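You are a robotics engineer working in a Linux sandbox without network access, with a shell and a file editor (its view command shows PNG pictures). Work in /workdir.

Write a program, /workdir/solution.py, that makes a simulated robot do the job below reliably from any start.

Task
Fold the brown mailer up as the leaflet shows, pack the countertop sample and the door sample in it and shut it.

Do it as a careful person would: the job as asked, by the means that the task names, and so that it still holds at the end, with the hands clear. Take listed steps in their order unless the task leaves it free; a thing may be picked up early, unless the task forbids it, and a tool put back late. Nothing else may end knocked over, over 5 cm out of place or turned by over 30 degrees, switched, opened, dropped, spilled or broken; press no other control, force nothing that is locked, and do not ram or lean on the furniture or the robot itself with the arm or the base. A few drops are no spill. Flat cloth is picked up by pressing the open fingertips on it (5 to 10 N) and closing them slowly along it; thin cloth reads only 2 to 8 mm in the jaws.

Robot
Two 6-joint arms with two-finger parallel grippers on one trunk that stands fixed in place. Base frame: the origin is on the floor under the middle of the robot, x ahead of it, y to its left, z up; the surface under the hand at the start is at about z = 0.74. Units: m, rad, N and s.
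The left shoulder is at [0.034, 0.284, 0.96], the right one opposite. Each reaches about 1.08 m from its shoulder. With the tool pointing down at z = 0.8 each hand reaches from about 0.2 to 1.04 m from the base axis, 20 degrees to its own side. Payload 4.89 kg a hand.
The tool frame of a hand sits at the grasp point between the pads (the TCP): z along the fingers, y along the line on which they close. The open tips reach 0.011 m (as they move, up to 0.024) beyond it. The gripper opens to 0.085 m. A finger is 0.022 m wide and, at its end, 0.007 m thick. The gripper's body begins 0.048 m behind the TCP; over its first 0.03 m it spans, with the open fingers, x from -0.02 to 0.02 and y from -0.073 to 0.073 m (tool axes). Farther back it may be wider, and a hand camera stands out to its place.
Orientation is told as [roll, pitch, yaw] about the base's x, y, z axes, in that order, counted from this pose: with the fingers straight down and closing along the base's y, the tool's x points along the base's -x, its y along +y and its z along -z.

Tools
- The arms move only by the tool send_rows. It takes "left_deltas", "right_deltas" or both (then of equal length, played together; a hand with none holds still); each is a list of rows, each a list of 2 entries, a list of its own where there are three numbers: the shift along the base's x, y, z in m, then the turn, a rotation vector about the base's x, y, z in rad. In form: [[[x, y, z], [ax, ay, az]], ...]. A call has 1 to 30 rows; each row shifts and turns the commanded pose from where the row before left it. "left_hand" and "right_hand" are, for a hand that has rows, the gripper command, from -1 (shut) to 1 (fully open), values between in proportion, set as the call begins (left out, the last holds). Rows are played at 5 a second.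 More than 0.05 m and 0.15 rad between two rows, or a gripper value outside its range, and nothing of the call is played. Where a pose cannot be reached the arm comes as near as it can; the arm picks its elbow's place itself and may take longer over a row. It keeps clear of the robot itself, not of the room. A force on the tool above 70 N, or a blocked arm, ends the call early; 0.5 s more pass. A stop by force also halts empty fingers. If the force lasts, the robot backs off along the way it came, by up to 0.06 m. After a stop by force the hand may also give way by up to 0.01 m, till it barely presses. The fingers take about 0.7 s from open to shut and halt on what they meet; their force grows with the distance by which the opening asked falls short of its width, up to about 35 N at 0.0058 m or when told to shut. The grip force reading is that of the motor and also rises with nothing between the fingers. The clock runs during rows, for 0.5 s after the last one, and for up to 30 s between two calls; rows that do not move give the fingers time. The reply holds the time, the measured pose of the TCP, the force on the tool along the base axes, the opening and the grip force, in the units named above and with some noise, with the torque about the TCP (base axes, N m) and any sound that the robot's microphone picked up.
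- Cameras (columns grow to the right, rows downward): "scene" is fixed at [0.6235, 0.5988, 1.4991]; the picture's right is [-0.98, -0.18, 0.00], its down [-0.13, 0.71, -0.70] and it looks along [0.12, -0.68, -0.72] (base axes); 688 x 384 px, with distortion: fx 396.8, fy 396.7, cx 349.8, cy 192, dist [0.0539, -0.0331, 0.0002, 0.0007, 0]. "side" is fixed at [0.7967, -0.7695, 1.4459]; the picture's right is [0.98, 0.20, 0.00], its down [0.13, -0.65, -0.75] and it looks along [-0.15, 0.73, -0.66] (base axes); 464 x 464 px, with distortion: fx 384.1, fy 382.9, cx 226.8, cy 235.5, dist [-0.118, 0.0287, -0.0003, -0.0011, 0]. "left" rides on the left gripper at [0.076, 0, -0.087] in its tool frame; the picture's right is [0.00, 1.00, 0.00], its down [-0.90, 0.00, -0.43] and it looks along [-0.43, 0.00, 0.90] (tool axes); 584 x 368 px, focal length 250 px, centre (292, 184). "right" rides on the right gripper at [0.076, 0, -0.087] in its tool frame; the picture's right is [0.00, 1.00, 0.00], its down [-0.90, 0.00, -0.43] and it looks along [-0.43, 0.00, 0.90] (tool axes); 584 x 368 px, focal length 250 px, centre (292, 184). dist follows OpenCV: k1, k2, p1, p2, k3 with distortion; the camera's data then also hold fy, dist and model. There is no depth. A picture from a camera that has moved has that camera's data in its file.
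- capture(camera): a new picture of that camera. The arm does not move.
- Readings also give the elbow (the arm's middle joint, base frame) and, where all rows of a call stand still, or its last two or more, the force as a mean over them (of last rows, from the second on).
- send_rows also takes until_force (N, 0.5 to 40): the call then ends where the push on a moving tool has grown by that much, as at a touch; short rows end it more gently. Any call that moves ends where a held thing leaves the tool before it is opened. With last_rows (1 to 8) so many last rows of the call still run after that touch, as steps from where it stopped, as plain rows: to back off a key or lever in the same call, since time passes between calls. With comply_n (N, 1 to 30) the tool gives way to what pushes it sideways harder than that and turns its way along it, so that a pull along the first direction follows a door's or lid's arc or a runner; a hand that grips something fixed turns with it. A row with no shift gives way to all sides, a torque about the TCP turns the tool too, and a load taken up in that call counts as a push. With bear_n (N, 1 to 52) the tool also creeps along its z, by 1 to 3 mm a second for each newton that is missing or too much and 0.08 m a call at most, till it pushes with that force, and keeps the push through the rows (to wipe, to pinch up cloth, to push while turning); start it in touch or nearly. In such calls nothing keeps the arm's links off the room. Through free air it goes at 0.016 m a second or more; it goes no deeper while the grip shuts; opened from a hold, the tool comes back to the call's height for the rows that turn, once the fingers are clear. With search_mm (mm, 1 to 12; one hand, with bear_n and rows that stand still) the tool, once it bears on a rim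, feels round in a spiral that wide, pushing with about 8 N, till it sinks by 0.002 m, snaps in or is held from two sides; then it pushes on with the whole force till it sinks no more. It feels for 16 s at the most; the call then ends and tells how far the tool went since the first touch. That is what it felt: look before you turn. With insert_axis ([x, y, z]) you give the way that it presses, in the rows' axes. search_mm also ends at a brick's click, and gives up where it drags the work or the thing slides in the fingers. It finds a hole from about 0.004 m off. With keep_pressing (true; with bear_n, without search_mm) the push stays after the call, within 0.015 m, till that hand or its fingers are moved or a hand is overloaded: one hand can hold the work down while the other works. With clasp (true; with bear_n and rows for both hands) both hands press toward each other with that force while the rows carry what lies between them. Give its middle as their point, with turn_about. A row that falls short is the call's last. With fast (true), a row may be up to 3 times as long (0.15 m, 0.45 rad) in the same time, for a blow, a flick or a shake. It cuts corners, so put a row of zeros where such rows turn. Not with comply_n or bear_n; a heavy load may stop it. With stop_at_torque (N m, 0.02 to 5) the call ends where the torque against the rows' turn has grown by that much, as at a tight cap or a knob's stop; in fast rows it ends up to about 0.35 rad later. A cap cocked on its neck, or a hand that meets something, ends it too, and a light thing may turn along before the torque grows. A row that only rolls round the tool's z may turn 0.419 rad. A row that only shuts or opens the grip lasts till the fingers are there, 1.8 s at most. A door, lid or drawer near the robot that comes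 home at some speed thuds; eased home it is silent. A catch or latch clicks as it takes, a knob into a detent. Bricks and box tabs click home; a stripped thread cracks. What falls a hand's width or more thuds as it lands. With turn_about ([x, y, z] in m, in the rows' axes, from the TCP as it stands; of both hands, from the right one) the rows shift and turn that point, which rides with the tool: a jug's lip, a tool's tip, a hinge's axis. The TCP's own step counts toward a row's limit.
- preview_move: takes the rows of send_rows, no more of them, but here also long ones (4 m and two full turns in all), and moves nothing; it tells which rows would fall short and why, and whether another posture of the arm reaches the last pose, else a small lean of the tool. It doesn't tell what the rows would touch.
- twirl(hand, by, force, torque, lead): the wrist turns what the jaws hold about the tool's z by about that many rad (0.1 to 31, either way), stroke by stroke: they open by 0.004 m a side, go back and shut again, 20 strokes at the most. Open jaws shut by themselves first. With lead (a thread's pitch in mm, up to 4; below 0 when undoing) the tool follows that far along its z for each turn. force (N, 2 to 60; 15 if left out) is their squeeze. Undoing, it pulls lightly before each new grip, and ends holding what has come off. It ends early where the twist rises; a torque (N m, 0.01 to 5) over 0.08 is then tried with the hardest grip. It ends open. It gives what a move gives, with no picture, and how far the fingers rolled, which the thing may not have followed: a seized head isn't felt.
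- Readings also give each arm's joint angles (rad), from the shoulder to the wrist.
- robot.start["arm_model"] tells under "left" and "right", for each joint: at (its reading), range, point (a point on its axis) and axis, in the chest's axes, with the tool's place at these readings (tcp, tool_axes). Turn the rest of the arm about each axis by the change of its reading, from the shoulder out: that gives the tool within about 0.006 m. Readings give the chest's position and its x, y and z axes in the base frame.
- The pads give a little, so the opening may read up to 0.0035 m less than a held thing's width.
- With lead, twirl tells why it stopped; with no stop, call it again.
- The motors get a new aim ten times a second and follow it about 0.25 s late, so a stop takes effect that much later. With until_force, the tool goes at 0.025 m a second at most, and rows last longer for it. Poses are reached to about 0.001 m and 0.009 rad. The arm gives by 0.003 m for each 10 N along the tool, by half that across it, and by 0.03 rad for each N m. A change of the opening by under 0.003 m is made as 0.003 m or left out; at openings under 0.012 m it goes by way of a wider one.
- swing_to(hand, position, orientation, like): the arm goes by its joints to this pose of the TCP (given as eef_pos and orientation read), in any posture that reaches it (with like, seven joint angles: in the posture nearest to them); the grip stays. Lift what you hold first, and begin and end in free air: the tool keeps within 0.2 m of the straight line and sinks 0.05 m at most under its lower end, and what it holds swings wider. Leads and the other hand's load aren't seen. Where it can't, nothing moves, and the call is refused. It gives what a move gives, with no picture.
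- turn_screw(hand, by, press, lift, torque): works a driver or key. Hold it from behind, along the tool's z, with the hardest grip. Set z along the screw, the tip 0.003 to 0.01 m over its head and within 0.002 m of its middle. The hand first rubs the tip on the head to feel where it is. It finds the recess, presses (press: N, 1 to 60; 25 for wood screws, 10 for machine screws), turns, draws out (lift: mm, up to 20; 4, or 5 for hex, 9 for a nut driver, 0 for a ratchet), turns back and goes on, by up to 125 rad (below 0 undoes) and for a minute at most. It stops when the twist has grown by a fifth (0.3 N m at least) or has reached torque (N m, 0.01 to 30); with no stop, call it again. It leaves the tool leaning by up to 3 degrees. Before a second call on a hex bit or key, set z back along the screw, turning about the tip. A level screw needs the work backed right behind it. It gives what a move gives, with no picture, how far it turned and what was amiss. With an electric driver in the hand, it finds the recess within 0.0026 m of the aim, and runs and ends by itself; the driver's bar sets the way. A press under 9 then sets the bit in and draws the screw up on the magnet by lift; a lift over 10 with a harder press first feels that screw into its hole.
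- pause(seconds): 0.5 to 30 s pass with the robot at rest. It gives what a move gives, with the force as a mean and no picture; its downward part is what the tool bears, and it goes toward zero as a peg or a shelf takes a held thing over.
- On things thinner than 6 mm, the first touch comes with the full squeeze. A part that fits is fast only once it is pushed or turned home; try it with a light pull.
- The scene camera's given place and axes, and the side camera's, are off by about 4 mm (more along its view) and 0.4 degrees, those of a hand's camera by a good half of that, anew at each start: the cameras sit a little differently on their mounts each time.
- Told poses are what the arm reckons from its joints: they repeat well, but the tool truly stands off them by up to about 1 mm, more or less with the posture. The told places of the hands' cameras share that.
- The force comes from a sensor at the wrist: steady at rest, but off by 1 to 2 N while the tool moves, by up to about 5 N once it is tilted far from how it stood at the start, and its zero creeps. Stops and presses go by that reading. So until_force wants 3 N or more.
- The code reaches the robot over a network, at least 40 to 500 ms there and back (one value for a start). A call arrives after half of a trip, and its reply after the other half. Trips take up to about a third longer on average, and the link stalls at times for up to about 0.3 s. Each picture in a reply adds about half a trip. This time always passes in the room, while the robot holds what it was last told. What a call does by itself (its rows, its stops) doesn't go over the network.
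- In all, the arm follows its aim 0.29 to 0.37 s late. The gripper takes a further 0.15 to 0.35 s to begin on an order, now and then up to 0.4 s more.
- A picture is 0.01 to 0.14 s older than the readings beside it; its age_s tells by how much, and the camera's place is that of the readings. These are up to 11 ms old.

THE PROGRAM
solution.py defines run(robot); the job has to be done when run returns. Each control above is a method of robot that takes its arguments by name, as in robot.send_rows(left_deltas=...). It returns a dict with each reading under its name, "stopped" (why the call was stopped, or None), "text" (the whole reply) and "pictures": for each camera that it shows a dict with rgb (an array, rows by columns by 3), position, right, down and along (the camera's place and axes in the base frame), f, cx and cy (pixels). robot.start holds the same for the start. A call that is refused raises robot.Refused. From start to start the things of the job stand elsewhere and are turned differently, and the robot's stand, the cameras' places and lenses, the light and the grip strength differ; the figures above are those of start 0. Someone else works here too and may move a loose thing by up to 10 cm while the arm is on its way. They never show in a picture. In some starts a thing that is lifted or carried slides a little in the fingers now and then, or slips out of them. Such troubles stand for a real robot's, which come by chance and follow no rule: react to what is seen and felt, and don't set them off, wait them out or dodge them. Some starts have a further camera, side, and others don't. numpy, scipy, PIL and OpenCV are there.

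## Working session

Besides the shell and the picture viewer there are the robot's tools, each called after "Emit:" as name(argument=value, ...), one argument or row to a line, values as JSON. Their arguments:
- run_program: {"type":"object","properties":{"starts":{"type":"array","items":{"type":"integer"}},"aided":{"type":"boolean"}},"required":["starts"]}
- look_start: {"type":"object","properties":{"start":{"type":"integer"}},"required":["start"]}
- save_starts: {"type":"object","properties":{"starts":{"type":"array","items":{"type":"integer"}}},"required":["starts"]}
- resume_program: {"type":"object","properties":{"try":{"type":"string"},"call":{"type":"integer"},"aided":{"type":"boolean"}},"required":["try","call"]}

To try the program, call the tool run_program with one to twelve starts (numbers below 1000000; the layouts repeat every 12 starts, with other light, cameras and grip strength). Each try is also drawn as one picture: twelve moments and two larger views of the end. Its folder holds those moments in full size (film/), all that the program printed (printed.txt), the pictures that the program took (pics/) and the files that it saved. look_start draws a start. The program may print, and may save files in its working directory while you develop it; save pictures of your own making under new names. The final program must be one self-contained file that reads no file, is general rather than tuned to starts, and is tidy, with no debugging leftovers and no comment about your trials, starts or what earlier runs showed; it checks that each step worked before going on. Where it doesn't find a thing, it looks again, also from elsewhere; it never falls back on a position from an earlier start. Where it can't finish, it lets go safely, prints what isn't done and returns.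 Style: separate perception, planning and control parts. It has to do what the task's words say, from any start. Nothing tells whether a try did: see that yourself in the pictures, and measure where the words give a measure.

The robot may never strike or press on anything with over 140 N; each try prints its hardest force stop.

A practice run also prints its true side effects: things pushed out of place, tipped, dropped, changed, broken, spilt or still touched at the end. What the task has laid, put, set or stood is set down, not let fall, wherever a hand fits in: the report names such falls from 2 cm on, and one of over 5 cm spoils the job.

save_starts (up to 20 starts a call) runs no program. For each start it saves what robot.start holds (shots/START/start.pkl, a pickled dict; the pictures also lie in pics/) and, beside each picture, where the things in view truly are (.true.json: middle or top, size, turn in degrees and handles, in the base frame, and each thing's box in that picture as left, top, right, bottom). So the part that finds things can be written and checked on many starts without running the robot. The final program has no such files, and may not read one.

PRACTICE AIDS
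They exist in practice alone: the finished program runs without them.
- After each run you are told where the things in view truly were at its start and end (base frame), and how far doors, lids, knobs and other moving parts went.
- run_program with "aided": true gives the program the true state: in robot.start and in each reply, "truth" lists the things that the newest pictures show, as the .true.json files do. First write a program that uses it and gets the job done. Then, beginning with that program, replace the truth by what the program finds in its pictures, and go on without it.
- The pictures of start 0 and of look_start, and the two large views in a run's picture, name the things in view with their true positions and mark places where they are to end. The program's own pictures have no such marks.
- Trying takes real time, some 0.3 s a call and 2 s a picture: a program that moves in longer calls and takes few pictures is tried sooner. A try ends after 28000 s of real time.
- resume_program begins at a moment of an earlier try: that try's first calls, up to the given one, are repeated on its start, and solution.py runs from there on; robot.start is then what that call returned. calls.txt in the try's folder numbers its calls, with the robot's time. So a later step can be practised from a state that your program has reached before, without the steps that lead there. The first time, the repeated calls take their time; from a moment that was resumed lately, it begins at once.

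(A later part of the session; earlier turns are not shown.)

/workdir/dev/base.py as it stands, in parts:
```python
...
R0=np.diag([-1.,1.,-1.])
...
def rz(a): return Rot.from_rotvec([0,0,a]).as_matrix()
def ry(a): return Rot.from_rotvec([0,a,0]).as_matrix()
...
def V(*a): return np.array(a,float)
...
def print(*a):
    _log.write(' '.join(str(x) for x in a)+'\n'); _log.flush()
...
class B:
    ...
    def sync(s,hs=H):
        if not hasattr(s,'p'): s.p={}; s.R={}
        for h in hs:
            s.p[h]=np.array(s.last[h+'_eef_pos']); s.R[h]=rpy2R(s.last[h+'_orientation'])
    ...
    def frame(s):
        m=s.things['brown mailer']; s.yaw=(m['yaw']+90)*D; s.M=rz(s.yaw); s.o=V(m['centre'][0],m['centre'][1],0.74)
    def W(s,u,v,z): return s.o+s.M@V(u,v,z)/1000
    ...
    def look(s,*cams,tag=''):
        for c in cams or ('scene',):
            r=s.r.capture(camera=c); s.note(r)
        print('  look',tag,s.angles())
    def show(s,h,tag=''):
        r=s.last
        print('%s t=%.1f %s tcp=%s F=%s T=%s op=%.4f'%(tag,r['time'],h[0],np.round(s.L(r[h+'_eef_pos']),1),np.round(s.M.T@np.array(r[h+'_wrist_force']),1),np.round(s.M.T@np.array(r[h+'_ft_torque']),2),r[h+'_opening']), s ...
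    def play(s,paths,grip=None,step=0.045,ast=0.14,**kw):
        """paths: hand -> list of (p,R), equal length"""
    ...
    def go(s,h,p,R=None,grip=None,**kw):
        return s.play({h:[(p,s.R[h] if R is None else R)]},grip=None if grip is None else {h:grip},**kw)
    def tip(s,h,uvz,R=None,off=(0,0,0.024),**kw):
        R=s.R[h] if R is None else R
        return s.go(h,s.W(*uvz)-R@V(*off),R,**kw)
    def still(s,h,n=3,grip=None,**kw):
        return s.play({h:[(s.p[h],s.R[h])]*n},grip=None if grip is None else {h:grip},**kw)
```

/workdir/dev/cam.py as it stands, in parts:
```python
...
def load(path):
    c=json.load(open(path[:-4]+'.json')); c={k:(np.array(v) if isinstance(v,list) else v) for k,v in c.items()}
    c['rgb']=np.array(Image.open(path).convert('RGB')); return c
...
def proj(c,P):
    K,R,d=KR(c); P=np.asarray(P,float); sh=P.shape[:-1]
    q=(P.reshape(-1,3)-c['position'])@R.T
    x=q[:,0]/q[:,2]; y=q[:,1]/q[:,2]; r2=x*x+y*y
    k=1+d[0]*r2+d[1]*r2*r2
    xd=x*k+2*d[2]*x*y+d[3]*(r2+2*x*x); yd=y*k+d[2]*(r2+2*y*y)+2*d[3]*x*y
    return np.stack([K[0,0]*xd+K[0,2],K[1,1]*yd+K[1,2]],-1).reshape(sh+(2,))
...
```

```bash
cd /workdir; ./lg
```

```text
/workdir/runs/010_start8
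  look   | [0.672, 0.061, 0.741] -96.0 t0
press t=8.2 r tcp=[ 29.9 -34.7  12.8] F=[-12.8  -9.   44.9] T=[-0.31  0.21 -0.02] op=0.0860  | [0.672, 0.061, 0.741] -96.0 t0
STOP stopped in row 1 (left hand): the force on the tool changed by as much
table t=13.6 l tcp=[-145.3   20.1   23.7] F=[ 0.8 -0.5  1.5] T=[-0.03  0.05  0.  ] op=0.0000  | [0.672, 0.061, 0.741] -96.0 t0
edge t=15.7 l tcp=[-136.7   19.5   23.8] F=[-6.5 -0.4  3. ] T=[-0.07  0.04 -0.02] op=0.0000  | [0.673, 0.061, 0.741] -96.0 t0
pre t=16.6 l tcp=[-135.7   20.1   23.8] F=[-10.2   0.9   4.1] T=[-0.05  0.15 -0.01] op=0.0000  | [0.673, 0.061, 0.741] -96.0 t0
pre t=17.5 l tcp=[-134.7   20.4   23.9] F=[-12.8   2.1   5. ] T=[ 0.    0.17 -0.02] op=0.0000  | [0.674, 0.061, 0.741] -96.0 t0
pre t=18.5 l tcp=[-133.7   20.6   23.8] F=[-16.1   3.7   5.4] T=[0.02 0.27 0.02] op=0.0000  | [0.675, 0.061, 0.741] -96.0 t0
    t=18.5 r tcp=[ 32.8 -33.9  12.7] F=[-4.5 -5.3 42.4] T=[-0.33  0.17 -0.18] op=0.0860  | [0.675, 0.061, 0.741] -96.0 t0
a=4 t=19.4 l tcp=[-133.3   20.6   25.1] F=[-13.8   3.3  -0.3] T=[-0.02  0.28  0.01] op=0.0000 Fw=1 | [0.675, 0.061, 0.741] -96.0 t0
a=8 t=20.3 l tcp=[-132.9   20.7   29.8] F=[-13.3   2.7  -1.1] T=[0.05 0.27 0.02] op=0.0000 Fw=5 | [0.676, 0.061, 0.741] -96.0 t0
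a=12 t=21.2 l tcp=[-132.2   20.8   34. ] F=[-14.    3.4  -1. ] T=[0.05 0.34 0.01] op=0.0000 Fw=9 | [0.676, 0.061, 0.741] -96.0 t0
a=16 t=22.1 l tcp=[-131.3   21.    37.7] F=[-14.6   5.3  -1.3] T=[0.1  0.31 0.04] op=0.0000 Fw=12 | [0.676, 0.061, 0.741] -96.0 t0
a=20 t=23.1 l tcp=[-130.3   20.8   41.4] F=[-15.6   4.7  -0.9] T=[0.04 0.35 0.02] op=0.0000 Fw=15 | [0.676, 0.061, 0.741] -96.0 t0
a=30 t=24.4 l tcp=[-120.1   20.1   53. ] F=[-0.2  0.5 -0.1] T=[-0.06 -0.04 -0.02] op=0.0000 Fw=1 | [0.677, 0.061, 0.741] -96.0 t0
a=45 t=25.9 l tcp=[-111.3   20.3   65.1] F=[-0.3  0.2 -0.5] T=[-0.02 -0.07 -0.01] op=0.0000 Fw=1 | [0.677, 0.061, 0.741] -96.0 t0
a=60 t=27.4 l tcp=[-99.   20.2  74.6] F=[-0.5  0.1 -0.4] T=[-0.03 -0.07 -0.02] op=0.0000 Fw=1 | [0.677, 0.061, 0.741] -96.0 t0
STOP stopped in row 1 (left hand): the force on the tool changed by as much
table t=31.3 l tcp=[-144.4   20.3   23.8] F=[1.3 0.3 2.3] T=[-0.01 -0.02 -0.01] op=0.0000 Fw=1 | [0.677, 0.061, 0.741] -96.0 t0
edge t=33.2 l tcp=[-137.6   19.6   23.9] F=[-9.5  1.7  4.8] T=[-0.08  0.05 -0.01] op=0.0000 Fw=1 | [0.677, 0.061, 0.741] -96.0 t0
pre t=34.2 l tcp=[-137.4   19.6   24. ] F=[-15.1   1.2   5.2] T=[-0.07  0.17  0.  ] op=0.0000 Fw=1 | [0.677, 0.061, 0.741] -96.0 t0
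pre t=35.1 l tcp=[-137.2   19.7   24. ] F=[-18.7   2.1   6.5] T=[-0.04  0.28  0.01] op=0.0000 Fw=1 | [0.677, 0.061, 0.741] -96.0 t0
pre t=36.0 l tcp=[-135.1   20.3   23.9] F=[-21.1   3.    7.9] T=[-0.07  0.35  0.01] op=0.0000 Fw=0 | [0.678, 0.062, 0.741] -97.0 t0
pre t=37.0 l tcp=[-134.7   20.4   24. ] F=[-24.6   2.1   7.3] T=[0.   0.43 0.  ] op=0.0000 Fw=0 | [0.679, 0.062, 0.741] -97.0 t0
    t=37.0 r tcp=[ 30.1 -34.2  12.5] F=[ 3.3 -2.4 44.2] T=[-0.38  0.09 -0.58] op=0.0860 Fw=0 | [0.679, 0.062, 0.741] -97.0 t0
a=4 t=37.9 l tcp=[-134.    20.5   25.2] F=[-21.6   2.4   0.1] T=[-0.    0.51  0.01] op=0.0000 Fw=2 | [0.679, 0.062, 0.741] -97.0 t0
a=8 t=38.8 l tcp=[-133.7   20.6   28.6] F=[-20.4   2.9   0.1] T=[-0.    0.48  0.  ] op=0.0000 Fw=5 | [0.679, 0.062, 0.741] -97.0 t0
a=12 t=39.7 l tcp=[-133.    20.5   32.8] F=[-19.8   2.7   0.4] T=[ 0.02  0.45 -0.04] op=0.0000 Fw=8 | [0.679, 0.062, 0.741] -97.0 t0
a=16 t=40.6 l tcp=[-132.5   20.6   36.3] F=[-23.    3.8   1. ] T=[ 0.02  0.47 -0.02] op=0.0000 Fw=11 | [0.68, 0.062, 0.741] -97.0 t0
a=20 t=41.5 l tcp=[-131.3   20.7   40.4] F=[-23.    3.6   1.5] T=[ 0.09  0.5  -0.03] op=0.0000 Fw=15 | [0.68, 0.062, 0.741] -97.0 t0
a=30 t=42.7 l tcp=[-127.2   20.8   50.9] F=[-24.7   5.8   5.8] T=[-0.01  0.52 -0.01] op=0.0000 Fw=25 | [0.68, 0.062, 0.741] -97.0 t0
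a=45 t=44.0 l tcp=[-116.4   20.2   66.6] F=[-22.7   4.5  14.5] T=[-0.01  0.26 -0.02] op=0.0000 Fw=43 | [0.68, 0.061, 0.741] -97.0 t0
a=60 t=45.3 l tcp=[-101.2   20.2   71.5] F=[-5.2 -0.   1.9] T=[ 0.02  0.14 -0.03] op=0.0000 Fw=61 | [0.68, 0.061, 0.741] -97.0 t0
  look  Fw=62 | [0.68, 0.061, 0.741] -97.0 t0
released t=47.4 l tcp=[-151.6   24.8   78.6] F=[ 0.9  0.2 -0.1] T=[-0.02  0.11 -0.01] op=0.0000 Fw=28 | [0.68, 0.061, 0.741] -97.0 t0
later t=53.1 l tcp=[-151.5   24.8   78.6] F=[0.9 0.4 0. ] T=[-0.05  0.12  0.  ] op=0.0000 Fw=28 | [0.68, 0.062, 0.741] -97.0 t0
pushed t=58.4 l tcp=[-75.9  24.6  51.6] F=[-3.6  0.2  7.4] T=[-0.07 -0.19 -0.02] op=0.0000 Fw=88 | [0.68, 0.062, 0.741] -97.0 t0
released t=61.8 l tcp=[-141.8   24.9   47.9] F=[0.3 0.4 0.2] T=[-0.03  0.05  0.  ] op=0.0000 Fw=45 | [0.68, 0.062, 0.741] -97.0 t0
pushed t=66.7 l tcp=[-76.8  24.9  51.5] F=[-3.2  2.6  6. ] T=[-0.1  -0.17  0.01] op=0.0000 Fw=87 | [0.68, 0.062, 0.741] -97.0 t0
released t=70.2 l tcp=[-142.5   24.7   48.3] F=[0.4 0.5 0.4] T=[-0.06  0.05  0.  ] op=0.0000 Fw=48 | [0.68, 0.062, 0.741] -97.0 t0
pushed t=75.5 l tcp=[-65.2  23.9  49.9] F=[-6.1 -0.   4.3] T=[-0.06  0.07 -0.03] op=0.0000 Fw=109 | [0.68, 0.062, 0.741] -97.0 t0
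released t=79.2 l tcp=[-142.7   24.6   48.4] F=[0.6 0.4 0. ] T=[-0.01  0.1  -0.01] op=0.0000 Fw=56 | [0.68, 0.062, 0.741] -97.0 t0
pushed t=84.9 l tcp=[-50.5  24.6  48.9] F=[-7.2  0.   2.4] T=[-0.08  0.11 -0.04] op=0.0000 Fw=135 LFe=-1 RFe=-1 | [0.68, 0.062, 0.741] -97.0 t0
released t=89.0 l tcp=[-142.6   25.3   48.8] F=[0.5 0.8 0.3] T=[-0.1   0.05  0.  ] op=0.0000 Fw=72 LFe=-1 RFe=-1 | [0.68, 0.062, 0.741] -97.0 t0
STOP stopped in row 16 (right hand): the force on the tool passed its limit
pushed t=95.2 l tcp=[-44.   25.   46.9] F=[-1.9  0.3  5.3] T=[-0.09  0.08 -0.02] op=0.0000 Fw=136 LBe=0 LFe=-5 Low=0 RFe=-5 | [0.686, 0.063, 0.741] -101.0 t0
released t=100.1 l tcp=[-139.9   25.    41.3] F=[0.2 0.4 0.1] T=[-0.05  0.05 -0.03] op=0.0000 Fw=77 LBe=0 LFe=-2 Low=0 RFe=-2 | [0.686, 0.063, 0.741] -101.0 t0
later t=120.7 l tcp=[-139.9   25.    41.3] F=[ 0.2  0.4 -0.2] T=[-0.05  0.05 -0.03] op=0.0000 Fw=77 LBe=0 LFe=-2 Low=0 RFe=-2 | [0.686, 0.063, 0.741] -101.0 t0
```

View /workdir/runs/010_start8/film.png

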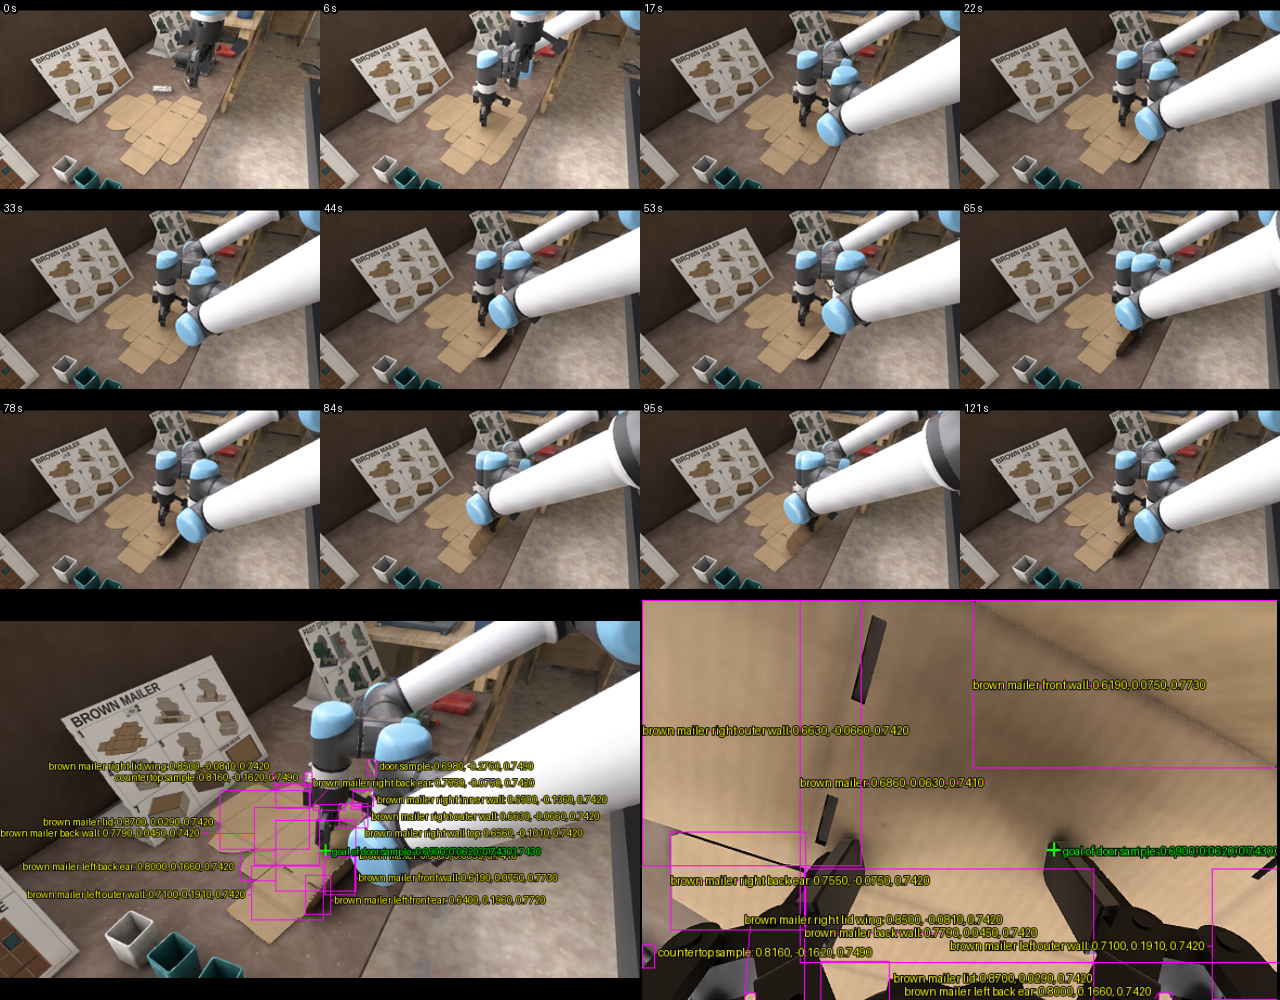

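```bash
cd /workdir; tail -22 runs/010_start8/calls.txt
```

```text
43 61.8 s send_rows
44 62.7 s send_rows
45 65.4 s send_rows
46 66.7 s send_rows
47 68.9 s send_rows
48 70.2 s send_rows
49 71.1 s send_rows
50 74.2 s send_rows
51 75.5 s send_rows
52 77.8 s send_rows
53 79.2 s send_rows
54 80.1 s send_rows
55 83.6 s send_rows
56 84.9 s send_rows
57 87.6 s send_rows
58 89.0 s send_rows
59 89.9 s send_rows
60 93.9 s send_rows
61 95.2 s send_rows
62 98.8 s send_rows
63 100.1 s send_rows
64 120.7 s pause
```

```bash
cd /workdir; cat > dev/e4.py <<'E'
def arc(b,h,hinge,out,along,a0,a1,r,R,half,n=None,**kw):
    """push with the fingertip's leading lower edge; hinge (mm), out = flat direction of panel"""
    pts=[]
    for a in np.linspace(a0,a1,n or int(abs(a1-a0)/8)+2):
        d=np.cos(a*D)*V(*out)+np.sin(a*D)*V(0,0,1); nn=np.sin(a*D)*V(*out)-np.cos(a*D)*V(0,0,1)
        q=V(*hinge)+r*d+1.4*nn+half*V(*out)
        pts.append((b.W(*q)-R@V(0,0,0.024),R))
    b.play({h:pts},**kw)
def run(robot):
    b=B(robot); b.look('scene'); b.frame()
    b.go('right',b.p['right']+V(0,0,0.1)); b.sync(['right'])
    RR=b.M@rz(90*D)@R0
    b.tip('right',(0,-200,60),RR,off=(0,0,.011))
    b.tip('right',(0,-200,4),off=(0,0,.011))
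    b.still('right',8,bear_n=35,keep_pressing=True); b.show('right','press'); b.sync(['right'])
    RL=b.M@R0
    for top in (135,145,155,165,175):
        b.frame()
        b.tip('left',(-100,15,50),RL)
        arc(b,'left',(-61.5,15,1.4),(-1,0,0),None,90,top,50,RL,11); b.still('left'); b.show('left','to %d'%top)
        F=b.last['left_wrist_force']
        arc(b,'left',(-61.5,15,1.4),(-1,0,0),None,top,90,50,RL,11)
        b.tip('left',(-100,15,50),RL); b.still('left'); b.show('left','released')
        if np.linalg.norm(F)>20: break
    # ear
    b.tip('left',(-100,135,30),RL); b.frame()
    for top in (60,90,120,140,155,170):
        pts=[]
        for a in np.linspace(-20,top,int(top/10)+3):
            R=b.M@rz(-min(max(a-90,0),60)*D*0)@R0
            d=V(np.sin(a*D),np.cos(a*D),0); nn=V(-np.cos(a*D),np.sin(a*D),0)
            q=V(-61.5,94,45)+40*d+(1.4+11*abs(nn[0])+7*abs(nn[1]))*nn
            pts.append((b.W(*q)-R@V(0,0,0.024),R))
        b.play({'left':pts}); b.still('left'); b.show('left','ear %d'%top)
        b.play({'left':pts[::-1]}); b.still('left'); b.show('left','released')
    b.look('scene')
    b.go('left',b.p['left']+V(0,0.05,0.15)); b.go('right',b.p['right']+V(0,0,0.15))
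    R=rz(-90*D)@ry(-65*D)@R0
    b.go('right',V(0.62,-0.2,0.95),R0)
    b.go('left',V(0.62,0.05,1.03)-R@V(0.076,0,-0.087),R,grip=1)
    for a,g in ((0,1),(90,1),(90,-1),(90,0),(180,-1)):
        b.go('right',b.p['right'],rz(a*D)@R0,grip=g); b.still('right',5); robot.capture(camera='left'); b.show('right'); print(b.last['right_eef_pos'],b.last['right_orientation'])
E
cat dev/base.py dev/e4.py > solution.py
```

```text
(no output)
```

Emit:
resume_program(
  try="010_start8",
  call=53,
  aided=true,
)

```text
start 8: the program ran to its end; ended at 216 s after 74 calls; force stops 0; side effects: none; picture: runs/011_start8/film.png
truly, at the start (base frame, m): brown mailer middle [0.672, 0.061, 0.741], turned -96.0 degrees; countertop sample middle [0.816, -0.162, 0.749], turned 26.0 degrees; brown mailer inside top [0.676, 0.06, 0.743], turned -96.0 degrees; door sample middle [0.698, -0.276, 0.749], turned -50.0 degrees; filter bowl middle [0.69, -0.6, 0.846], turned -90.0 degrees; brown mailer left front ear middle [0.593, 0.192, 0.741], turned to -0.0 degrees (shut 90.0, open 0.0); brown mailer front wall middle [0.579, 0.071, 0.741], turned to 0.0 degrees (shut 90.0, open 0.0); brown mailer left outer wall middle [0.686, 0.191, 0.741], turned to 0.0 degrees (shut 90.0, open 0.0); brown mailer left wall top middle [0.689, 0.227, 0.741], turned to 0.0 degrees (shut 90.0, open 0.0); brown mailer left inner wall middle [0.693, 0.262, 0.741], turned to 0.0 degrees (shut 90.0, open 0.0); brown mailer right front ear middle [0.567, -0.051, 0.741], turned to -0.0 degrees (shut 90.0, open 0.0); brown mailer right inner wall middle [0.651, -0.14, 0.741], turned to 0.0 degrees (shut 90.0, open 0.0); white insert cup middle [0.595, 0.41, 0.773], turned -92.0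 degrees; brown mailer left back ear middle [0.777, 0.173, 0.741], turned to 0.0 degrees (shut 90.0, open 0.0); brown mailer back wall middle [0.766, 0.051, 0.741], turned to -0.0 degrees (shut 90.0, open 0.0); brown mailer right outer wall middle [0.658, -0.07, 0.741], turned to 0.0 degrees (shut 90.0, open 0.0)
truly, at the end (base frame, m): brown mailer middle [0.707, 0.054, 0.742], turned -104.0 degrees; countertop sample middle [0.814, -0.171, 0.749], turned 20.0 degrees; brown mailer inside top [0.71, 0.053, 0.743], turned -104.0 degrees; door sample middle [0.698, -0.276, 0.749], turned -50.0 degrees; brown mailer right inner wall middle [0.658, -0.143, 0.741], turned to 0.7 degrees (shut 90.0, open 0.0); brown mailer right wall top middle [0.667, -0.108, 0.742], turned to -0.8 degrees (shut 90.0, open 0.0); brown mailer right front ear middle [0.61, -0.048, 0.772], turned to -13.1 degrees (shut 90.0, open 0.0); brown mailer right outer wall middle [0.675, -0.074, 0.742], turned to 0.1 degrees (shut 90.0, open 0.0); brown mailer right back ear middle [0.767, -0.087, 0.743], turned to 1.3 degrees (shut 90.0, open 0.0); brown mailer front wall middle [0.645, 0.069, 0.774], turned to 87.0 degrees (shut 90.0, open 0.0); brown mailer right lid wing middle [0.862, -0.099, 0.745], turned to 1.4 degrees (shut 90.0, open 0.0); brown mailer back wall middle [0.798, 0.031, 0.742], turned to 0.7 degrees (shut 90.0, open 0.0); brown mailer left front ear middle [0.677, 0.187, 0.773], turned to 6.1 degrees (shut 90.0, open 0.0); brown mailer lid middle [0.888, 0.009, 0.744], turned to 0.8 degrees (shut 90.0, open 0.0); filter bowl middle [0.69, -0.6, 0.846], turned -90.0 degrees; brown mailer left outer wall middle [0.738, 0.181, 0.742], turned to 0.0 degrees (shut 90.0, open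 0.0)
truly, parts that move: brown mailer left front ear turns from 90 (shut) to 0 (open) degrees: -0 at the start, -29.7 to 24.6 on the way, 6.1 at the end; brown mailer front wall turns from 90 (shut) to 0 (open) degrees: 0 at the start, 0 to 150.1 on the way, 87 at the end; brown mailer left outer wall turns from 90 (shut) to 0 (open) degrees: 0 at the start, -13.2 to 0.7 on the way, 0 at the end; brown mailer left wall top turns from 90 (shut) to 0 (open) degrees: 0 at the start, 0 to 6 on the way, 1.3 at the end; brown mailer left inner wall turns from 90 (shut) to 0 (open) degrees: 0 at the start, 0 to 3.9 on the way, 1.3 at the end; brown mailer right front ear turns from 90 (shut) to 0 (open) degrees: -0 at the start, -29.7 to -0 on the way, -13.1 at the end; brown mailer right inner wall turns from 90 (shut) to 0 (open) degrees: 0 at the start, 0 to 0.9 on the way, 0.7 at the end; brown mailer left back ear turns from 90 (shut) to 0 (open) degrees: 0 at the start, 0 to 0 on the way, 0 at the end
```

```bash
cd /workdir; ./lg
```

```text
/workdir/runs/011_start8
  look  Fw=56 | [0.68, 0.062, 0.741] -97.0 t0
STOP stopped in row 3 (right hand): the held thing left the tool; the comma
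press t=86.6 r tcp=[   0.2 -200.    12.8] F=[-8.1 -5.1 34.6] T=[-0.05  0.4  -0.01] op=0.0860 Fw=56 Riw=0 | [0.68, 0.062, 0.742] -97.0 t0
to 135 t=91.1 l tcp=[-38.8  14.7  63. ] F=[-1.7  0.1  2.2] T=[-0.05 -0.03  0.  ] op=0.0000 Fw=133 Riw=1 Rwt=-0 | [0.68, 0.062, 0.742] -97.0 t0
released t=95.5 l tcp=[-99.9  15.2  73.8] F=[0.5 0.3 0.2] T=[-0.02  0.05 -0.01] op=0.0000 Fw=72 Riw=1 Rwt=-0 | [0.68, 0.062, 0.742] -97.0 t0
to 145 t=100.0 l tcp=[-32.5  14.9  57.9] F=[-4.9  0.4  7.2] T=[-0.07 -0.02 -0.02] op=0.0000 Fw=141 LFe=-8 RFe=-8 Riw=1 Rwt=-1 | [0.682, 0.061, 0.741] -98.0 t0
released t=104.6 l tcp=[-99.9  15.2  74.1] F=[0.8 0.3 0.7] T=[-0.02  0.1   0.  ] op=0.0000 Fw=79 LFe=-1 RFe=-1 Riw=1 Rwt=-1 | [0.682, 0.061, 0.742] -98.0 t0
to 155 t=109.5 l tcp=[-27.7  14.9  54.9] F=[-6.6  1.  15.7] T=[-0.01 -0.03  0.  ] op=0.0000 Fw=146 LFe=-19 RFe=-19 Riw=1 Rwt=-1 | [0.685, 0.061, 0.741] -98.0 t0
released t=114.5 l tcp=[-99.5  15.6  74. ] F=[0.6 0.4 0.2] T=[-0.02  0.09  0.  ] op=0.0000 Fw=84 LFe=-6 RFe=-6 Riw=1 Rwt=-1 | [0.685, 0.061, 0.742] -98.0 t0
SHORT left 0.014419304313136637 ['right_still pressing with: 35', "left joints allow a turn about the tool's z of: [3.142, -2.793]"]
SHORT left 0.011929424896657236 ['left_mean force: [-12.28, 3.19, 27.4]', 'right_mean force: [-3.58, -0.05, 33.73]', 'right_still pressing with: 35', "left joints allow a turn about the tool's z of: [3.142, -2.793]"]
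to 165 t=119.6 l tcp=[-24.9  14.4  51.6] F=[-10.2   0.8  24.8] T=[-0.04 -0.04  0.  ] op=0.0000 Fw=150 LFe=-30 Low=1 RFe=-30 Riw=1 Rwt=-1 | [0.688, 0.061, 0.741] -99.0 t0
released t=124.8 l tcp=[-100.    15.2   73.8] F=[ 0.6  0.5 -0.1] T=[-0.05  0.09 -0.01] op=0.0000 Fw=87 LFe=-13 Low=1 RFe=-13 Riw=1 Rwt=-1 | [0.688, 0.061, 0.742] -99.0 t0
ear 60 t=129.9 l tcp=[-33.9 127.4  69.9] F=[-3.9  5.3  1.3] T=[-0.03  0.13  0.02] op=0.0000 Fw=124 LFe=18 Liw=4 Low=-10 Lwt=4 RBe=2 RFe=-13 Riw=1 Row=3 Rwt=-1 | [0.691, 0.06, 0.746] -100.0 t3
released t=133.8 l tcp=[-88. 127.  69.] F=[0.5 0.5 0.5] T=[-0.07  0.09 -0.02] op=0.0000 Fw=87 LFe=2 Liw=1 Lwt=1 RBe=1 RFe=-13 Riw=1 Rlidwg=1 Rwt=-1 | [0.691, 0.06, 0.742] -100.0 t0
ear 90 t=138.2 l tcp=[-21.9 106.7  71.6] F=[-6.3 12.6  5.9] T=[0.13 0.08 0.07] op=0.0000 Fw=121 LFe=24 Liw=4 Low=-13 Lwt=6 RBe=3 RFe=-13 Riw=1 Row=3 Rwt=-1 | [0.704, 0.055, 0.747] -103.0 t3
released t=142.7 l tcp=[-88.3 126.6  69.1] F=[ 0.5  1.  -0.1] T=[-0.13  0.05  0.  ] op=0.0000 Fw=87 LFe=6 Liw=1 Lwt=1 RBe=1 RFe=-13 Riw=1 Rlidwg=1 Rwt=-1 | [0.704, 0.055, 0.742] -103.0 t0
ear 120 t=147.7 l tcp=[-19.8  85.5  69.5] F=[-1.2  1.1  0.8] T=[-0.16  0.01  0.  ] op=0.0000 Bw=1 Fw=122 LFe=3 Liw=1 Low=-1 Lwt=1 RBe=1 RFe=-13 Riw=1 Rwt=-1 | [0.707, 0.054, 0.742] -104.0 t0
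released t=152.8 l tcp=[-87.9 127.1  69. ] F=[0.3 0.5 0.3] T=[-0.04  0.04 -0.01] op=0.0000 Fw=87 LFe=6 Liw=1 Lwt=1 RBe=1 RFe=-13 Riw=1 Rlidwg=1 Rwt=-1 | [0.707, 0.054, 0.742] -104.0 t0
ear 140 t=158.2 l tcp=[-24.6  73.   69. ] F=[-1.2  0.3  0.7] T=[-0.11  0.06 -0.03] op=0.0000 Bw=1 Fw=118 LFe=4 Liw=1 Low=-1 Lwt=1 RBe=1 RFe=-13 Riw=1 Rwt=-1 | [0.707, 0.054, 0.742] -104.0 t0
released t=163.6 l tcp=[-88.4 127.1  68.9] F=[0.9 0.8 0.6] T=[-0.12  0.13  0.  ] op=0.0000 Fw=87 LFe=6 Liw=1 Lwt=1 RBe=1 RFe=-13 Riw=1 Rlidwg=1 Rwt=-1 | [0.707, 0.054, 0.742] -104.0 t0
ear 155 t=169.2 l tcp=[-31.2  64.   69.1] F=[-0.5  0.6  0.8] T=[-0.03  0.07 -0.01] op=0.0000 Bw=1 Fw=112 LFe=4 Liw=1 Lwt=1 RBe=1 RFe=-13 Riw=1 Rwt=-1 | [0.707, 0.054, 0.742] -104.0 t0
released t=174.9 l tcp=[-87.7 126.6  69. ] F=[0.7 0.5 0.3] T=[-0.07  0.1   0.  ] op=0.0000 Fw=87 LFe=6 Liw=1 Lwt=1 RBe=1 RFe=-13 Riw=1 Rlidwg=1 Rwt=-1 | [0.707, 0.054, 0.742] -104.0 t0
ear 170 t=181.0 l tcp=[-40.9  56.8  68.5] F=[-0.1 -0.   0.4] T=[-0.05  0.15  0.  ] op=0.0000 Bw=1 Fw=101 LFe=4 Liw=1 Lwt=1 RBe=1 RFe=-13 Riw=1 Rwt=-1 | [0.707, 0.054, 0.742] -104.0 t0
released t=187.0 l tcp=[-87.7 127.2  69.2] F=[0.7 0.6 0.3] T=[-0.08  0.12 -0.02] op=0.0000 Fw=87 LFe=6 Liw=1 Lwt=1 RBe=1 RFe=-13 Riw=1 Rlidwg=1 Rwt=-1 | [0.707, 0.054, 0.742] -104.0 t0
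  look  Fw=87 LFe=6 Liw=1 Lwt=1 RBe=1 RFe=-13 Riw=1 Rlidwg=1 Rwt=-1 | [0.707, 0.054, 0.742] -104.0 t0
STOP stopped in row 3 (right hand): the held thing left the tool; the comma
 t=198.9 r tcp=[ -26.9 -268.2  210.5] F=[ 0.4  0.4 -0.4] T=[-0.04  0.1  -0.02] op=0.0851 Bw=1 Fw=87 LFe=6 RBe=1 RFe=-13 Riw=1 Rlidwg=1 Rwt=-1 lid=1 | [0.707, 0.054, 0.742] -104.0 t0
[0.6195, -0.1997, 0.9505] [0.002, -0.002, -0.002]
 t=204.0 r tcp=[ -26.8 -268.2  210.7] F=[-0.2  0.1 -0.1] T=[-0.02 -0.01 -0.01] op=0.0851 Bw=1 Fw=87 LFe=6 RBe=1 RFe=-13 Riw=1 Rlidwg=1 Rwt=-1 lid=1 | [0.707, 0.054, 0.742] -104.0 t0
[0.6196, -0.1997, 0.9507] [0.005, -0.003, 1.571]
 t=207.8 r tcp=[ -26.8 -268.2  210.7] F=[ 0.3  0.2 -0.3] T=[-0.05  0.05 -0.01] op=0.0000 Bw=1 Fw=87 LFe=6 RBe=1 RFe=-13 Riw=1 Rlidwg=1 Rwt=-1 lid=1 | [0.707, 0.054, 0.742] -104.0 t0
[0.6196, -0.1997, 0.9507] [0.005, -0.003, 1.571]
 t=211.2 r tcp=[ -26.8 -268.2  210.7] F=[ 0.2 -0.1  0. ] T=[ 0.    0.05 -0.01] op=0.0431 Bw=1 Fw=87 LFe=6 RBe=1 RFe=-13 Riw=1 Rlidwg=1 Rwt=-1 lid=1 | [0.707, 0.054, 0.742] -104.0 t0
[0.6196, -0.1997, 0.9507] [0.005, -0.003, 1.571]
 t=216.2 r tcp=[ -26.8 -268.2  210.3] F=[-0.3 -0.   0. ] T=[ 0.   -0.03 -0.01] op=0.0000 Bw=1 Fw=87 LFe=6 RBe=1 RFe=-13 Riw=1 Rlidwg=1 Rwt=-1 lid=1 | [0.707, 0.054, 0.742] -104.0 t0
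[0.6196, -0.1997, 0.9503] [0.0, -0.002, 3.14]
```

```bash
cd /workdir; cat > /tmp/g.py <<'E'
import sys; sys.path.insert(0,'dev')
from cam import *
import glob
from PIL import ImageDraw
fs=sorted(glob.glob('runs/011_start8/pics/*_left.png'))[-5:]
S=2000; outs=[]
for f in fs:
    c=load(f)
    xs=0.12-np.arange(int(0.24*S))/S; zs=0.22-np.arange(int(0.26*S))/S
    P=np.array([0.6196,-0.1997,0.9506])+zs[:,None,None]*np.array([0,0,1.])+xs[None,:,None]*np.array([1.,0,0])
    uv=proj(c,P).astype(np.float32)
    a=cv2.remap(c['rgb'],uv[...,0],uv[...,1],cv2.INTER_CUBIC)
    im=Image.fromarray((255*(a/255)**0.6).astype(np.uint8)); d=ImageDraw.Draw(im)
    for u in np.arange(-0.02,0.22,0.02):
        y=(0.22-u)*S; d.line([0,y,480,y],fill=(255,255,0) if abs(u)<1e-6 else (120,120,0)); d.text((2,y-10),'%d'%round(u*1000),fill='yellow')
    for v in np.arange(-0.10,0.12,0.02):
        x=(0.12-v)*S; d.line([x,0,x,520],fill=(120,120,0)); d.text((x+2,2),'%d'%round(v*1000),fill='yellow')
    outs.append(im)
o=Image.new('RGB',(480*3,520*2))
for j,im in enumerate(outs): o.paste(im,((j%3)*480,(j//3)*520))
o.save('v/a.png')
E
python3 /tmp/g.py
```

```text
(no output)
```

View /workdir/v/a.png

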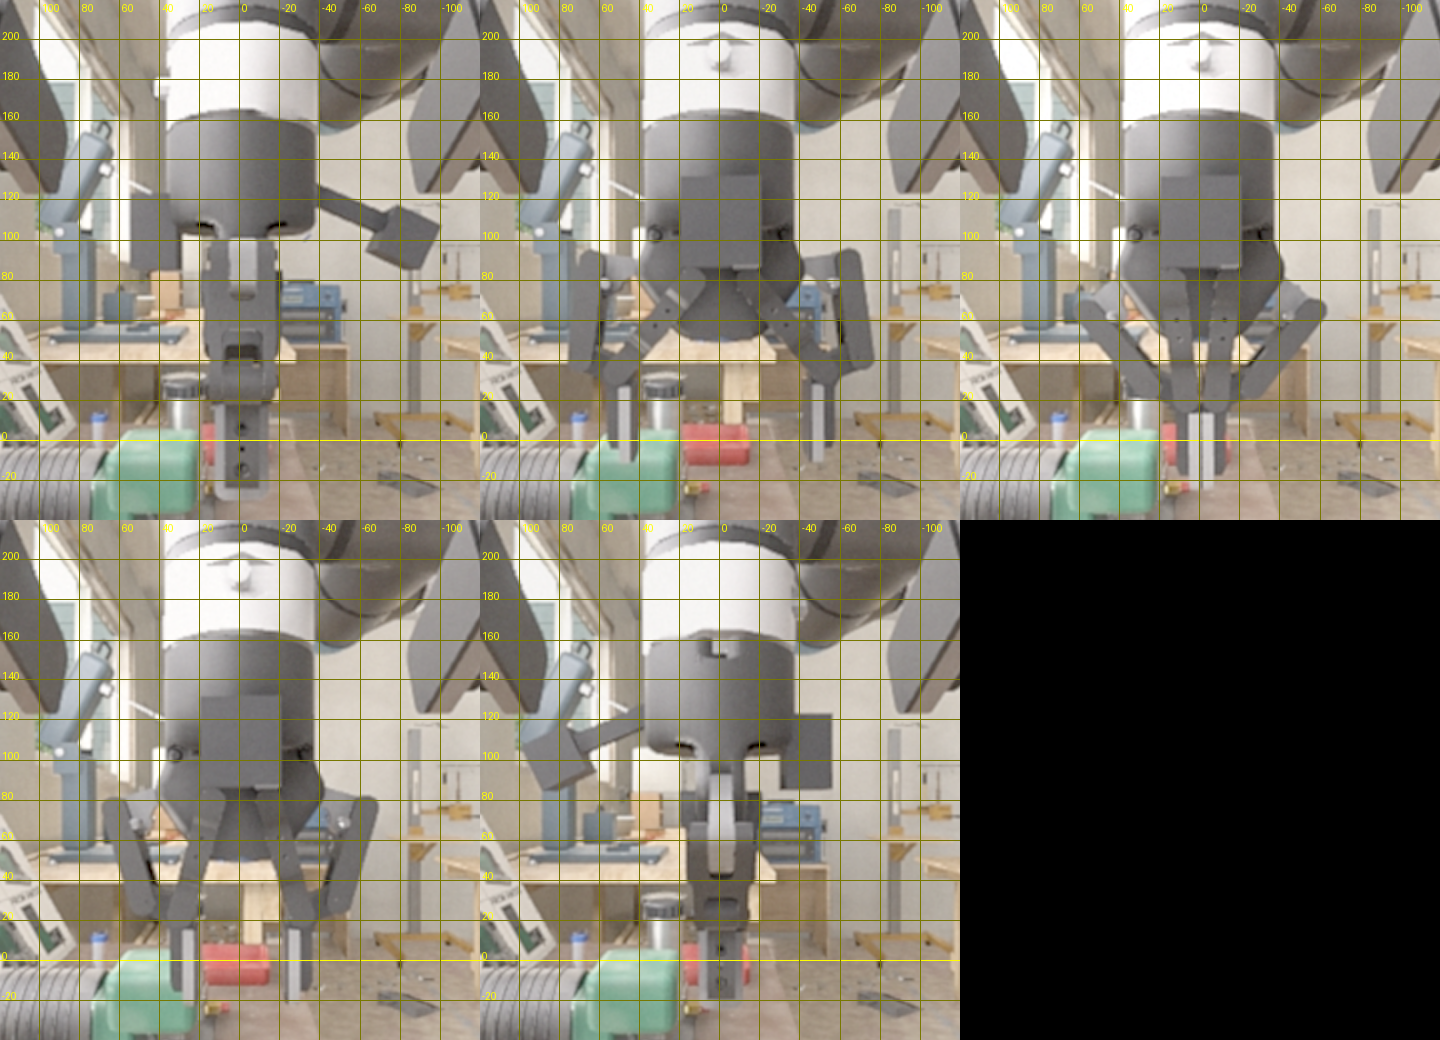

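```bash
cd /workdir
cat > dev/kin.py <<'E'
"""Offline model: arm kinematics, clearances, drawings."""
import numpy as np, pickle, cv2
from scipy.spatial.transform import Rotation as Rot
from scipy.spatial import ConvexHull
ST=pickle.load(open('/workdir/shots/0/start.pkl','rb'))
CH=np.array([0,0,0.96]); J=[0,1,3,4,5,6]
def rod(a,t):
    K=np.array([[0,-a[2],a[1]],[a[2],0,-a[0]],[-a[1],a[0],0]]); return np.eye(3)+np.sin(t)*K+(1-np.cos(t))*K@K
class Arm:
    def __init__(s,h):
        m=ST['arm_model'][h]; s.q0=np.array(m['at'])[J]; s.rng=np.array(m['range'])[J]
        s.pt=np.array(m['point'])[J]+CH; s.ax=np.array(m['axis'])[J]; s.ax/=np.linalg.norm(s.ax,axis=1)[:,None]
        s.tcp=np.array(m['tcp'])+CH; s.R=Rot.from_matrix(np.array(m['tool_axes']).T).as_matrix()
    def fk(s,q):
        R=np.eye(3); t=np.zeros(3); P=[];A=[]
        for i in range(6):
            P.append(R@s.pt[i]+t); A.append(R@s.ax[i])
            r=rod(s.ax[i],q[i]-s.q0[i]); t=t+R@(s.pt[i]-r@s.pt[i]); R=R@r
        return R@s.tcp+t,R@s.R,np.array(P),np.array(A)
    def jac(s,q):
        p,R,P,A=s.fk(q); return np.vstack([np.cross(A,p-P).T,A.T])
    def ik(s,p,R,q):
        q=q.copy()
        for it in range(30):
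            p1,R1,P,A=s.fk(q); e=np.r_[p-p1,Rot.from_matrix(R@R1.T).as_rotvec()]
            if np.linalg.norm(e)<1e-4: break
            Jm=np.vstack([np.cross(A,p1-P).T,A.T]); dq=np.linalg.solve(Jm.T@Jm+1e-4*np.eye(6),Jm.T@e)
            q=np.clip(q+dq*min(1,0.4/np.abs(dq).max()),s.rng[:,0],s.rng[:,1])
        return q,np.linalg.norm(e)
    def capsules(s,q):
        p,R,P,A=s.fk(q); x=p-0.242*R[:,2]
        n=P[4]-P[3]; n/=np.linalg.norm(n); m=x-P[4]; m/=np.linalg.norm(m)
        el=P[2]+n*0.135
        return [(P[1],el,0.058,'upper'),(el,P[2]-0.0*n,0.06,'elbow'),(P[2],P[3],0.045,'fore'),(P[3]-0.02*n,P[4],0.042,'w1'),(P[4]-0.02*m,x,0.042,'w2'),(x-0.02*R[:,2],p-0.13*R[:,2],0.04,'w3')]
ARM={h:Arm(h) for h in('left','right')}
def box(x0,x1,y0,y1,z0,z1): return np.array([[x,y,z] for x in(x0,x1) for y in(y0,y1) for z in(z0,z1)],float)
def prism(yz,hx): return np.array([[x,y,z] for x in(-hx,hx) for y,z in yz],float)
def link(a,b,r,hx):
    return prism([(c[0]+r*np.cos(t),c[1]+r*np.sin(t)) for c in(a,b) for t in np.arange(8)*np.pi/4],hx)
def tipz(op):
    y=op*500-5.5; return 11+np.sqrt(57.5**2-y*y)-44
def gripper(op):
    """convex parts in tool frame, mm"""
    y=op*500; tz=tipz(op); j=np.array([y+7.7,tz-44.5]); c=j+[18,-6.5]
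    a=np.array([30.6,-83.5])-[0,5]; d=np.linalg.norm(c-a); l1,l2=31.7,47.7+4
    an=np.arctan2(*(c-a)[::-1])-np.arccos(np.clip((l1*l1+d*d-l2*l2)/(2*l1*d),-1,1)); e=a+l1*np.array([np.cos(an),np.sin(an)])
    half=[box(-11,11,y,y+7,tz-37.5,tz),prism([(y+6,tz-6),(y+11,tz-6),(y+13,tz-12),(y+13,tz-38),(y+6,tz-38)],8),link(j,c,6,13.5),link(j,(13.2,-80),6,19.5),link(c,e,6,12),link(a,e,6,6)]
    parts=half+[p*[1,-1,1] for p in half]
    t=np.arange(12)*np.pi/6; ring=lambda r,z:np.c_[r*np.cos(t),r*np.sin(t),np.full(12,z)]
    parts+=[np.vstack([ring(38,-160),ring(38,-100),box(-17,17,-40,40,-85,-80),box(-15,15,-20,20,-52,-50)]),box(-55,-30,-17,17,-122,-85),box(63,100,-16,16,-117,-85),box(36,70,-5,5,-127,-103)]
    return parts
def surf(v,st=8):
    h=ConvexHull(v); o=[]
    for f in h.simplices:
        for i in range(3):
            a,b=v[f[i]],v[f[(i+1)%3]]; n=int(np.linalg.norm(a-b)/st)+2; o.append(np.linspace(a,b,n))
    return np.unique(np.round(np.vstack(o),0),axis=0)
_gp={}
def gpoints(op):
    k=round(op*200)
    if k not in _gp: _gp[k]=np.vstack([surf(v) for v in gripper(k/200)])/1000
    return _gp[k]
from scipy.spatial import cKDTree
def spheres(h,q):
    o=[];n=[]
    for a,b,r,nm in ARM[h].capsules(q):
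        k=int(np.linalg.norm(a-b)/0.015)+2; o.append(np.c_[np.linspace(a,b,k),np.full(k,r)]); n+=[nm]*k
    return np.vstack(o),n
def clearance(q,op):
    S={};G={}
    for h in ARM:
        S[h]=spheres(h,q[h]); p,R,_,_=ARM[h].fk(q[h]); G[h]=gpoints(op[h])@R.T+p
    a,b=S['left'][0],S['right'][0]
    d=np.linalg.norm(a[:,None,:3]-b[None,:,:3],axis=2)-a[:,3:]-b[:,3]; i,j=np.unravel_index(d.argmin(),d.shape)
    best=[(d.min(),S['left'][1][i]+'-'+S['right'][1][j])]
    T={h:cKDTree(G[h]) for h in G}
    best.append((T['left'].query(G['right'][::2])[0].min(),'grip-grip'))
    for h,o in(('left','right'),('right','left')):
        d=T[h].query(S[o][0][:,:3])[0]-S[o][0][:,3]; best.append((d.min(),h[0]+'grip-'+S[o][1][d.argmin()]))
    own=[]
    for h in ARM:
        k=[i for i,n in enumerate(S[h][1]) if n in('upper','fore','elbow')]; s=S[h][0][k]
        own.append(((T[h].query(s[:,:3])[0]-s[:,3]).min(),h[0]+'own'))
    return min(best),min(own),S,G
# mailer panels: name, parent, hinge point, axis, outline (flat coords)
def mirror(o): return [(u,-v) for u,v in o]
def rect(u0,u1,v0,v1): return [(u0,v0),(u1,v0),(u1,v1),(u0,v1)]
PAN=[('base',None,None,None,rect(-61.5,61.5,-98,98)),('Fw','base',(-61.5,0),(0,1),rect(-126,-61.5,-94,94)),('Bw','base',(61.5,0),(0,-1),rect(61.5,127,-94,94)),
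 ('lid','Bw',(127,0),(0,-1),rect(127,245,-86.5,86.5)),('tuckflap','lid',(245,0),(0,-1),[(245,-83),(285,-83),(298,-77),(303.5,-63),(303.5,63),(298,77),(285,83),(245,83)])]
for S_,sg in(('L',1),('R',-1)):
    f=(lambda o:o) if sg>0 else mirror; ear=[(63.5,94),(125,94),(123,125),(109.5,151),(67,151),(63.5,147)]
    PAN+=[(S_+'Be','Bw',(0,94*sg),(sg,0),f(ear)),(S_+'Fe','Fw',(0,94*sg),(sg,0),f([(-u,v) for u,v in ear])),
     (S_+'lidwg','lid',(0,86.5*sg),(sg,0),f([(129,86.5),(238,86.5),(219,141.5),(179,141.5),(160,131),(146,120),(137,110),(131,100)])),
     (S_+'ow','base',(0,98*sg),(sg,0),f(rect(-62.5,62.5,98,162.5))),(S_+'wt',S_+'ow',(0,162.5*sg),(sg,0),f(rect(-58.5,58.5,162.5,170))),(S_+'iw',S_+'wt',(0,170*sg),(sg,0),f([(-58.5,170),(58.5,170),(56.5,233),(-56.5,233)]))]
def mailer(ang):
    T={};o={}
    for n,par,hp,ax,out in PAN:
        if par is None: R,t=np.eye(3),np.zeros(3)
        else:
            r=rod(np.array([*ax,0.]),np.radians(ang.get(n,0))); c=np.array([*hp,1.4]); R0,t0=T[par]; R,t=R0@r,t0+R0@(c-r@c)
        T[n]=(R,t); o[n]=np.array([[u,v,z] for z in(0,2.8) for u,v in out])@R.T+t
    return o
def draw(parts,az,el,c,scale=1.3,size=(420,420)):
    """parts: [(verts mm, colour)], orthographic z-buffer"""
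    az,el=np.radians([az,el]); f=np.array([np.cos(el)*np.cos(az),np.cos(el)*np.sin(az),-np.sin(el)]); r=np.array([np.sin(az),-np.cos(az),0]); dn=np.cross(f,r)
    M=np.array([r,dn,f]); im=np.full((size[1],size[0],3),255,np.uint8); zb=np.full(im.shape[:2],1e9); yy,xx=np.mgrid[:size[1],:size[0]]; idm=np.zeros(im.shape[:2],int)
    for k,(v,col) in enumerate(parts):
        q=(v-c)@M.T*scale+[size[0]/2,size[1]/2,0]; h=ConvexHull(q)
        for t,e in zip(h.simplices,h.equations):
            if e[2]>-1e-3: continue
            m=np.zeros(im.shape[:2],np.uint8); cv2.fillConvexPoly(m,np.round(q[t,:2]*16).astype(np.int32),1,shift=4); m=m>0
            if not m.any(): continue
            z=np.clip(-(e[0]*xx[m]+e[1]*yy[m]+e[3])/e[2],q[t,2].min(),q[t,2].max()); w=z<zb[m]; iy,ix=yy[m][w],xx[m][w]
            zb[iy,ix]=z[w]; im[iy,ix]=np.array(col)*(0.55+0.45*abs(e[:3]@[0.3,0.5,0.81])); idm[iy,ix]=k+1
    ed=(idm!=np.roll(idm,1,0))|(idm!=np.roll(idm,1,1)); im[ed]=im[ed]*0.5
    return im
def caps(a,b,r):
    d=np.random.RandomState(0).randn(40,3); d/=np.linalg.norm(d,axis=1)[:,None]; return np.vstack([a+r*d,b+r*d])
def scene(q,op,ang,o,M,edge):
    L=lambda P:(P-o)@M*1000
    parts=[(L(box(edge,edge+0.5,o[1]-0.4,o[1]+0.4,0.70,0.7399)),(150,140,140))]+[(v,(230,180,110)) for v in mailer(ang).values()]
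    for h,col in(('left',(90,140,230)),('right',(230,100,100))):
        p,R,_,_=ARM[h].fk(q[h]); parts+=[(L(v/1000@R.T+p),col) for v in gripper(op[h])]
        parts+=[(L(caps(a,b,r)),col) for a,b,r,n in ARM[h].capsules(q[h])[2:]]
    return parts
def views(parts,c=(0,0,60),scale=0.9,vs=((0,0),(90,0),(0,90),(215,30))):
    return np.hstack([draw(parts,a,e,np.array(c),scale,(380,380)) for a,e in vs])
E
python3 - <<'E'
import sys; sys.path.insert(0,'dev')
from kin import *
q={h:ARM[h].q0 for h in ARM}
R0=np.diag([-1.,1,-1])
for h,p in(('left',[0.6,0.1,0.85]),('right',[0.6,-0.1,0.85])):
    q[h],e=ARM[h].ik(np.array(p),R0,q[h]); print(q[h],e)
op={'left':0.0,'right':0.085}
print(clearance(q,op)[:2], tipz(0),tipz(0.043),tipz(0.085))
P=scene(q,op,{'Fw':75,'Bw':75,'LFe':80,'LBe':80,'Low':60},np.array([0.6,0,0.74]),np.eye(3),0.56)
cv2.imwrite('v/a.png',views(P)[...,::-1])
for h in ARM:
    Jm=ARM[h].jac(q[h]); print(np.round(Jm[:3]@np.diag([1,1,1,4,4,4.])@Jm[:3].T,2))
E
```

```text
[0.31985989 0.50061265 1.73184154 2.23236058 1.5707609  0.31970978] 4.57711457312511e-06
[0.31986815 0.50039347 1.73202388 2.23256058 1.57082922 0.31975814] 4.775910704179739e-05
((np.float64(0.06638301208949071), 'grip-grip'), (np.float64(0.10394252216060933), 'lown')) 24.236352085016733 22.229068433208255 11.014202253363628
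[[ 0.56  0.1   0.34]
 [ 0.1   0.55 -0.11]
 [ 0.34 -0.11  0.58]]
[[ 0.56 -0.1   0.34]
 [-0.1   0.55  0.11]
 [ 0.34  0.11  0.58]]
```

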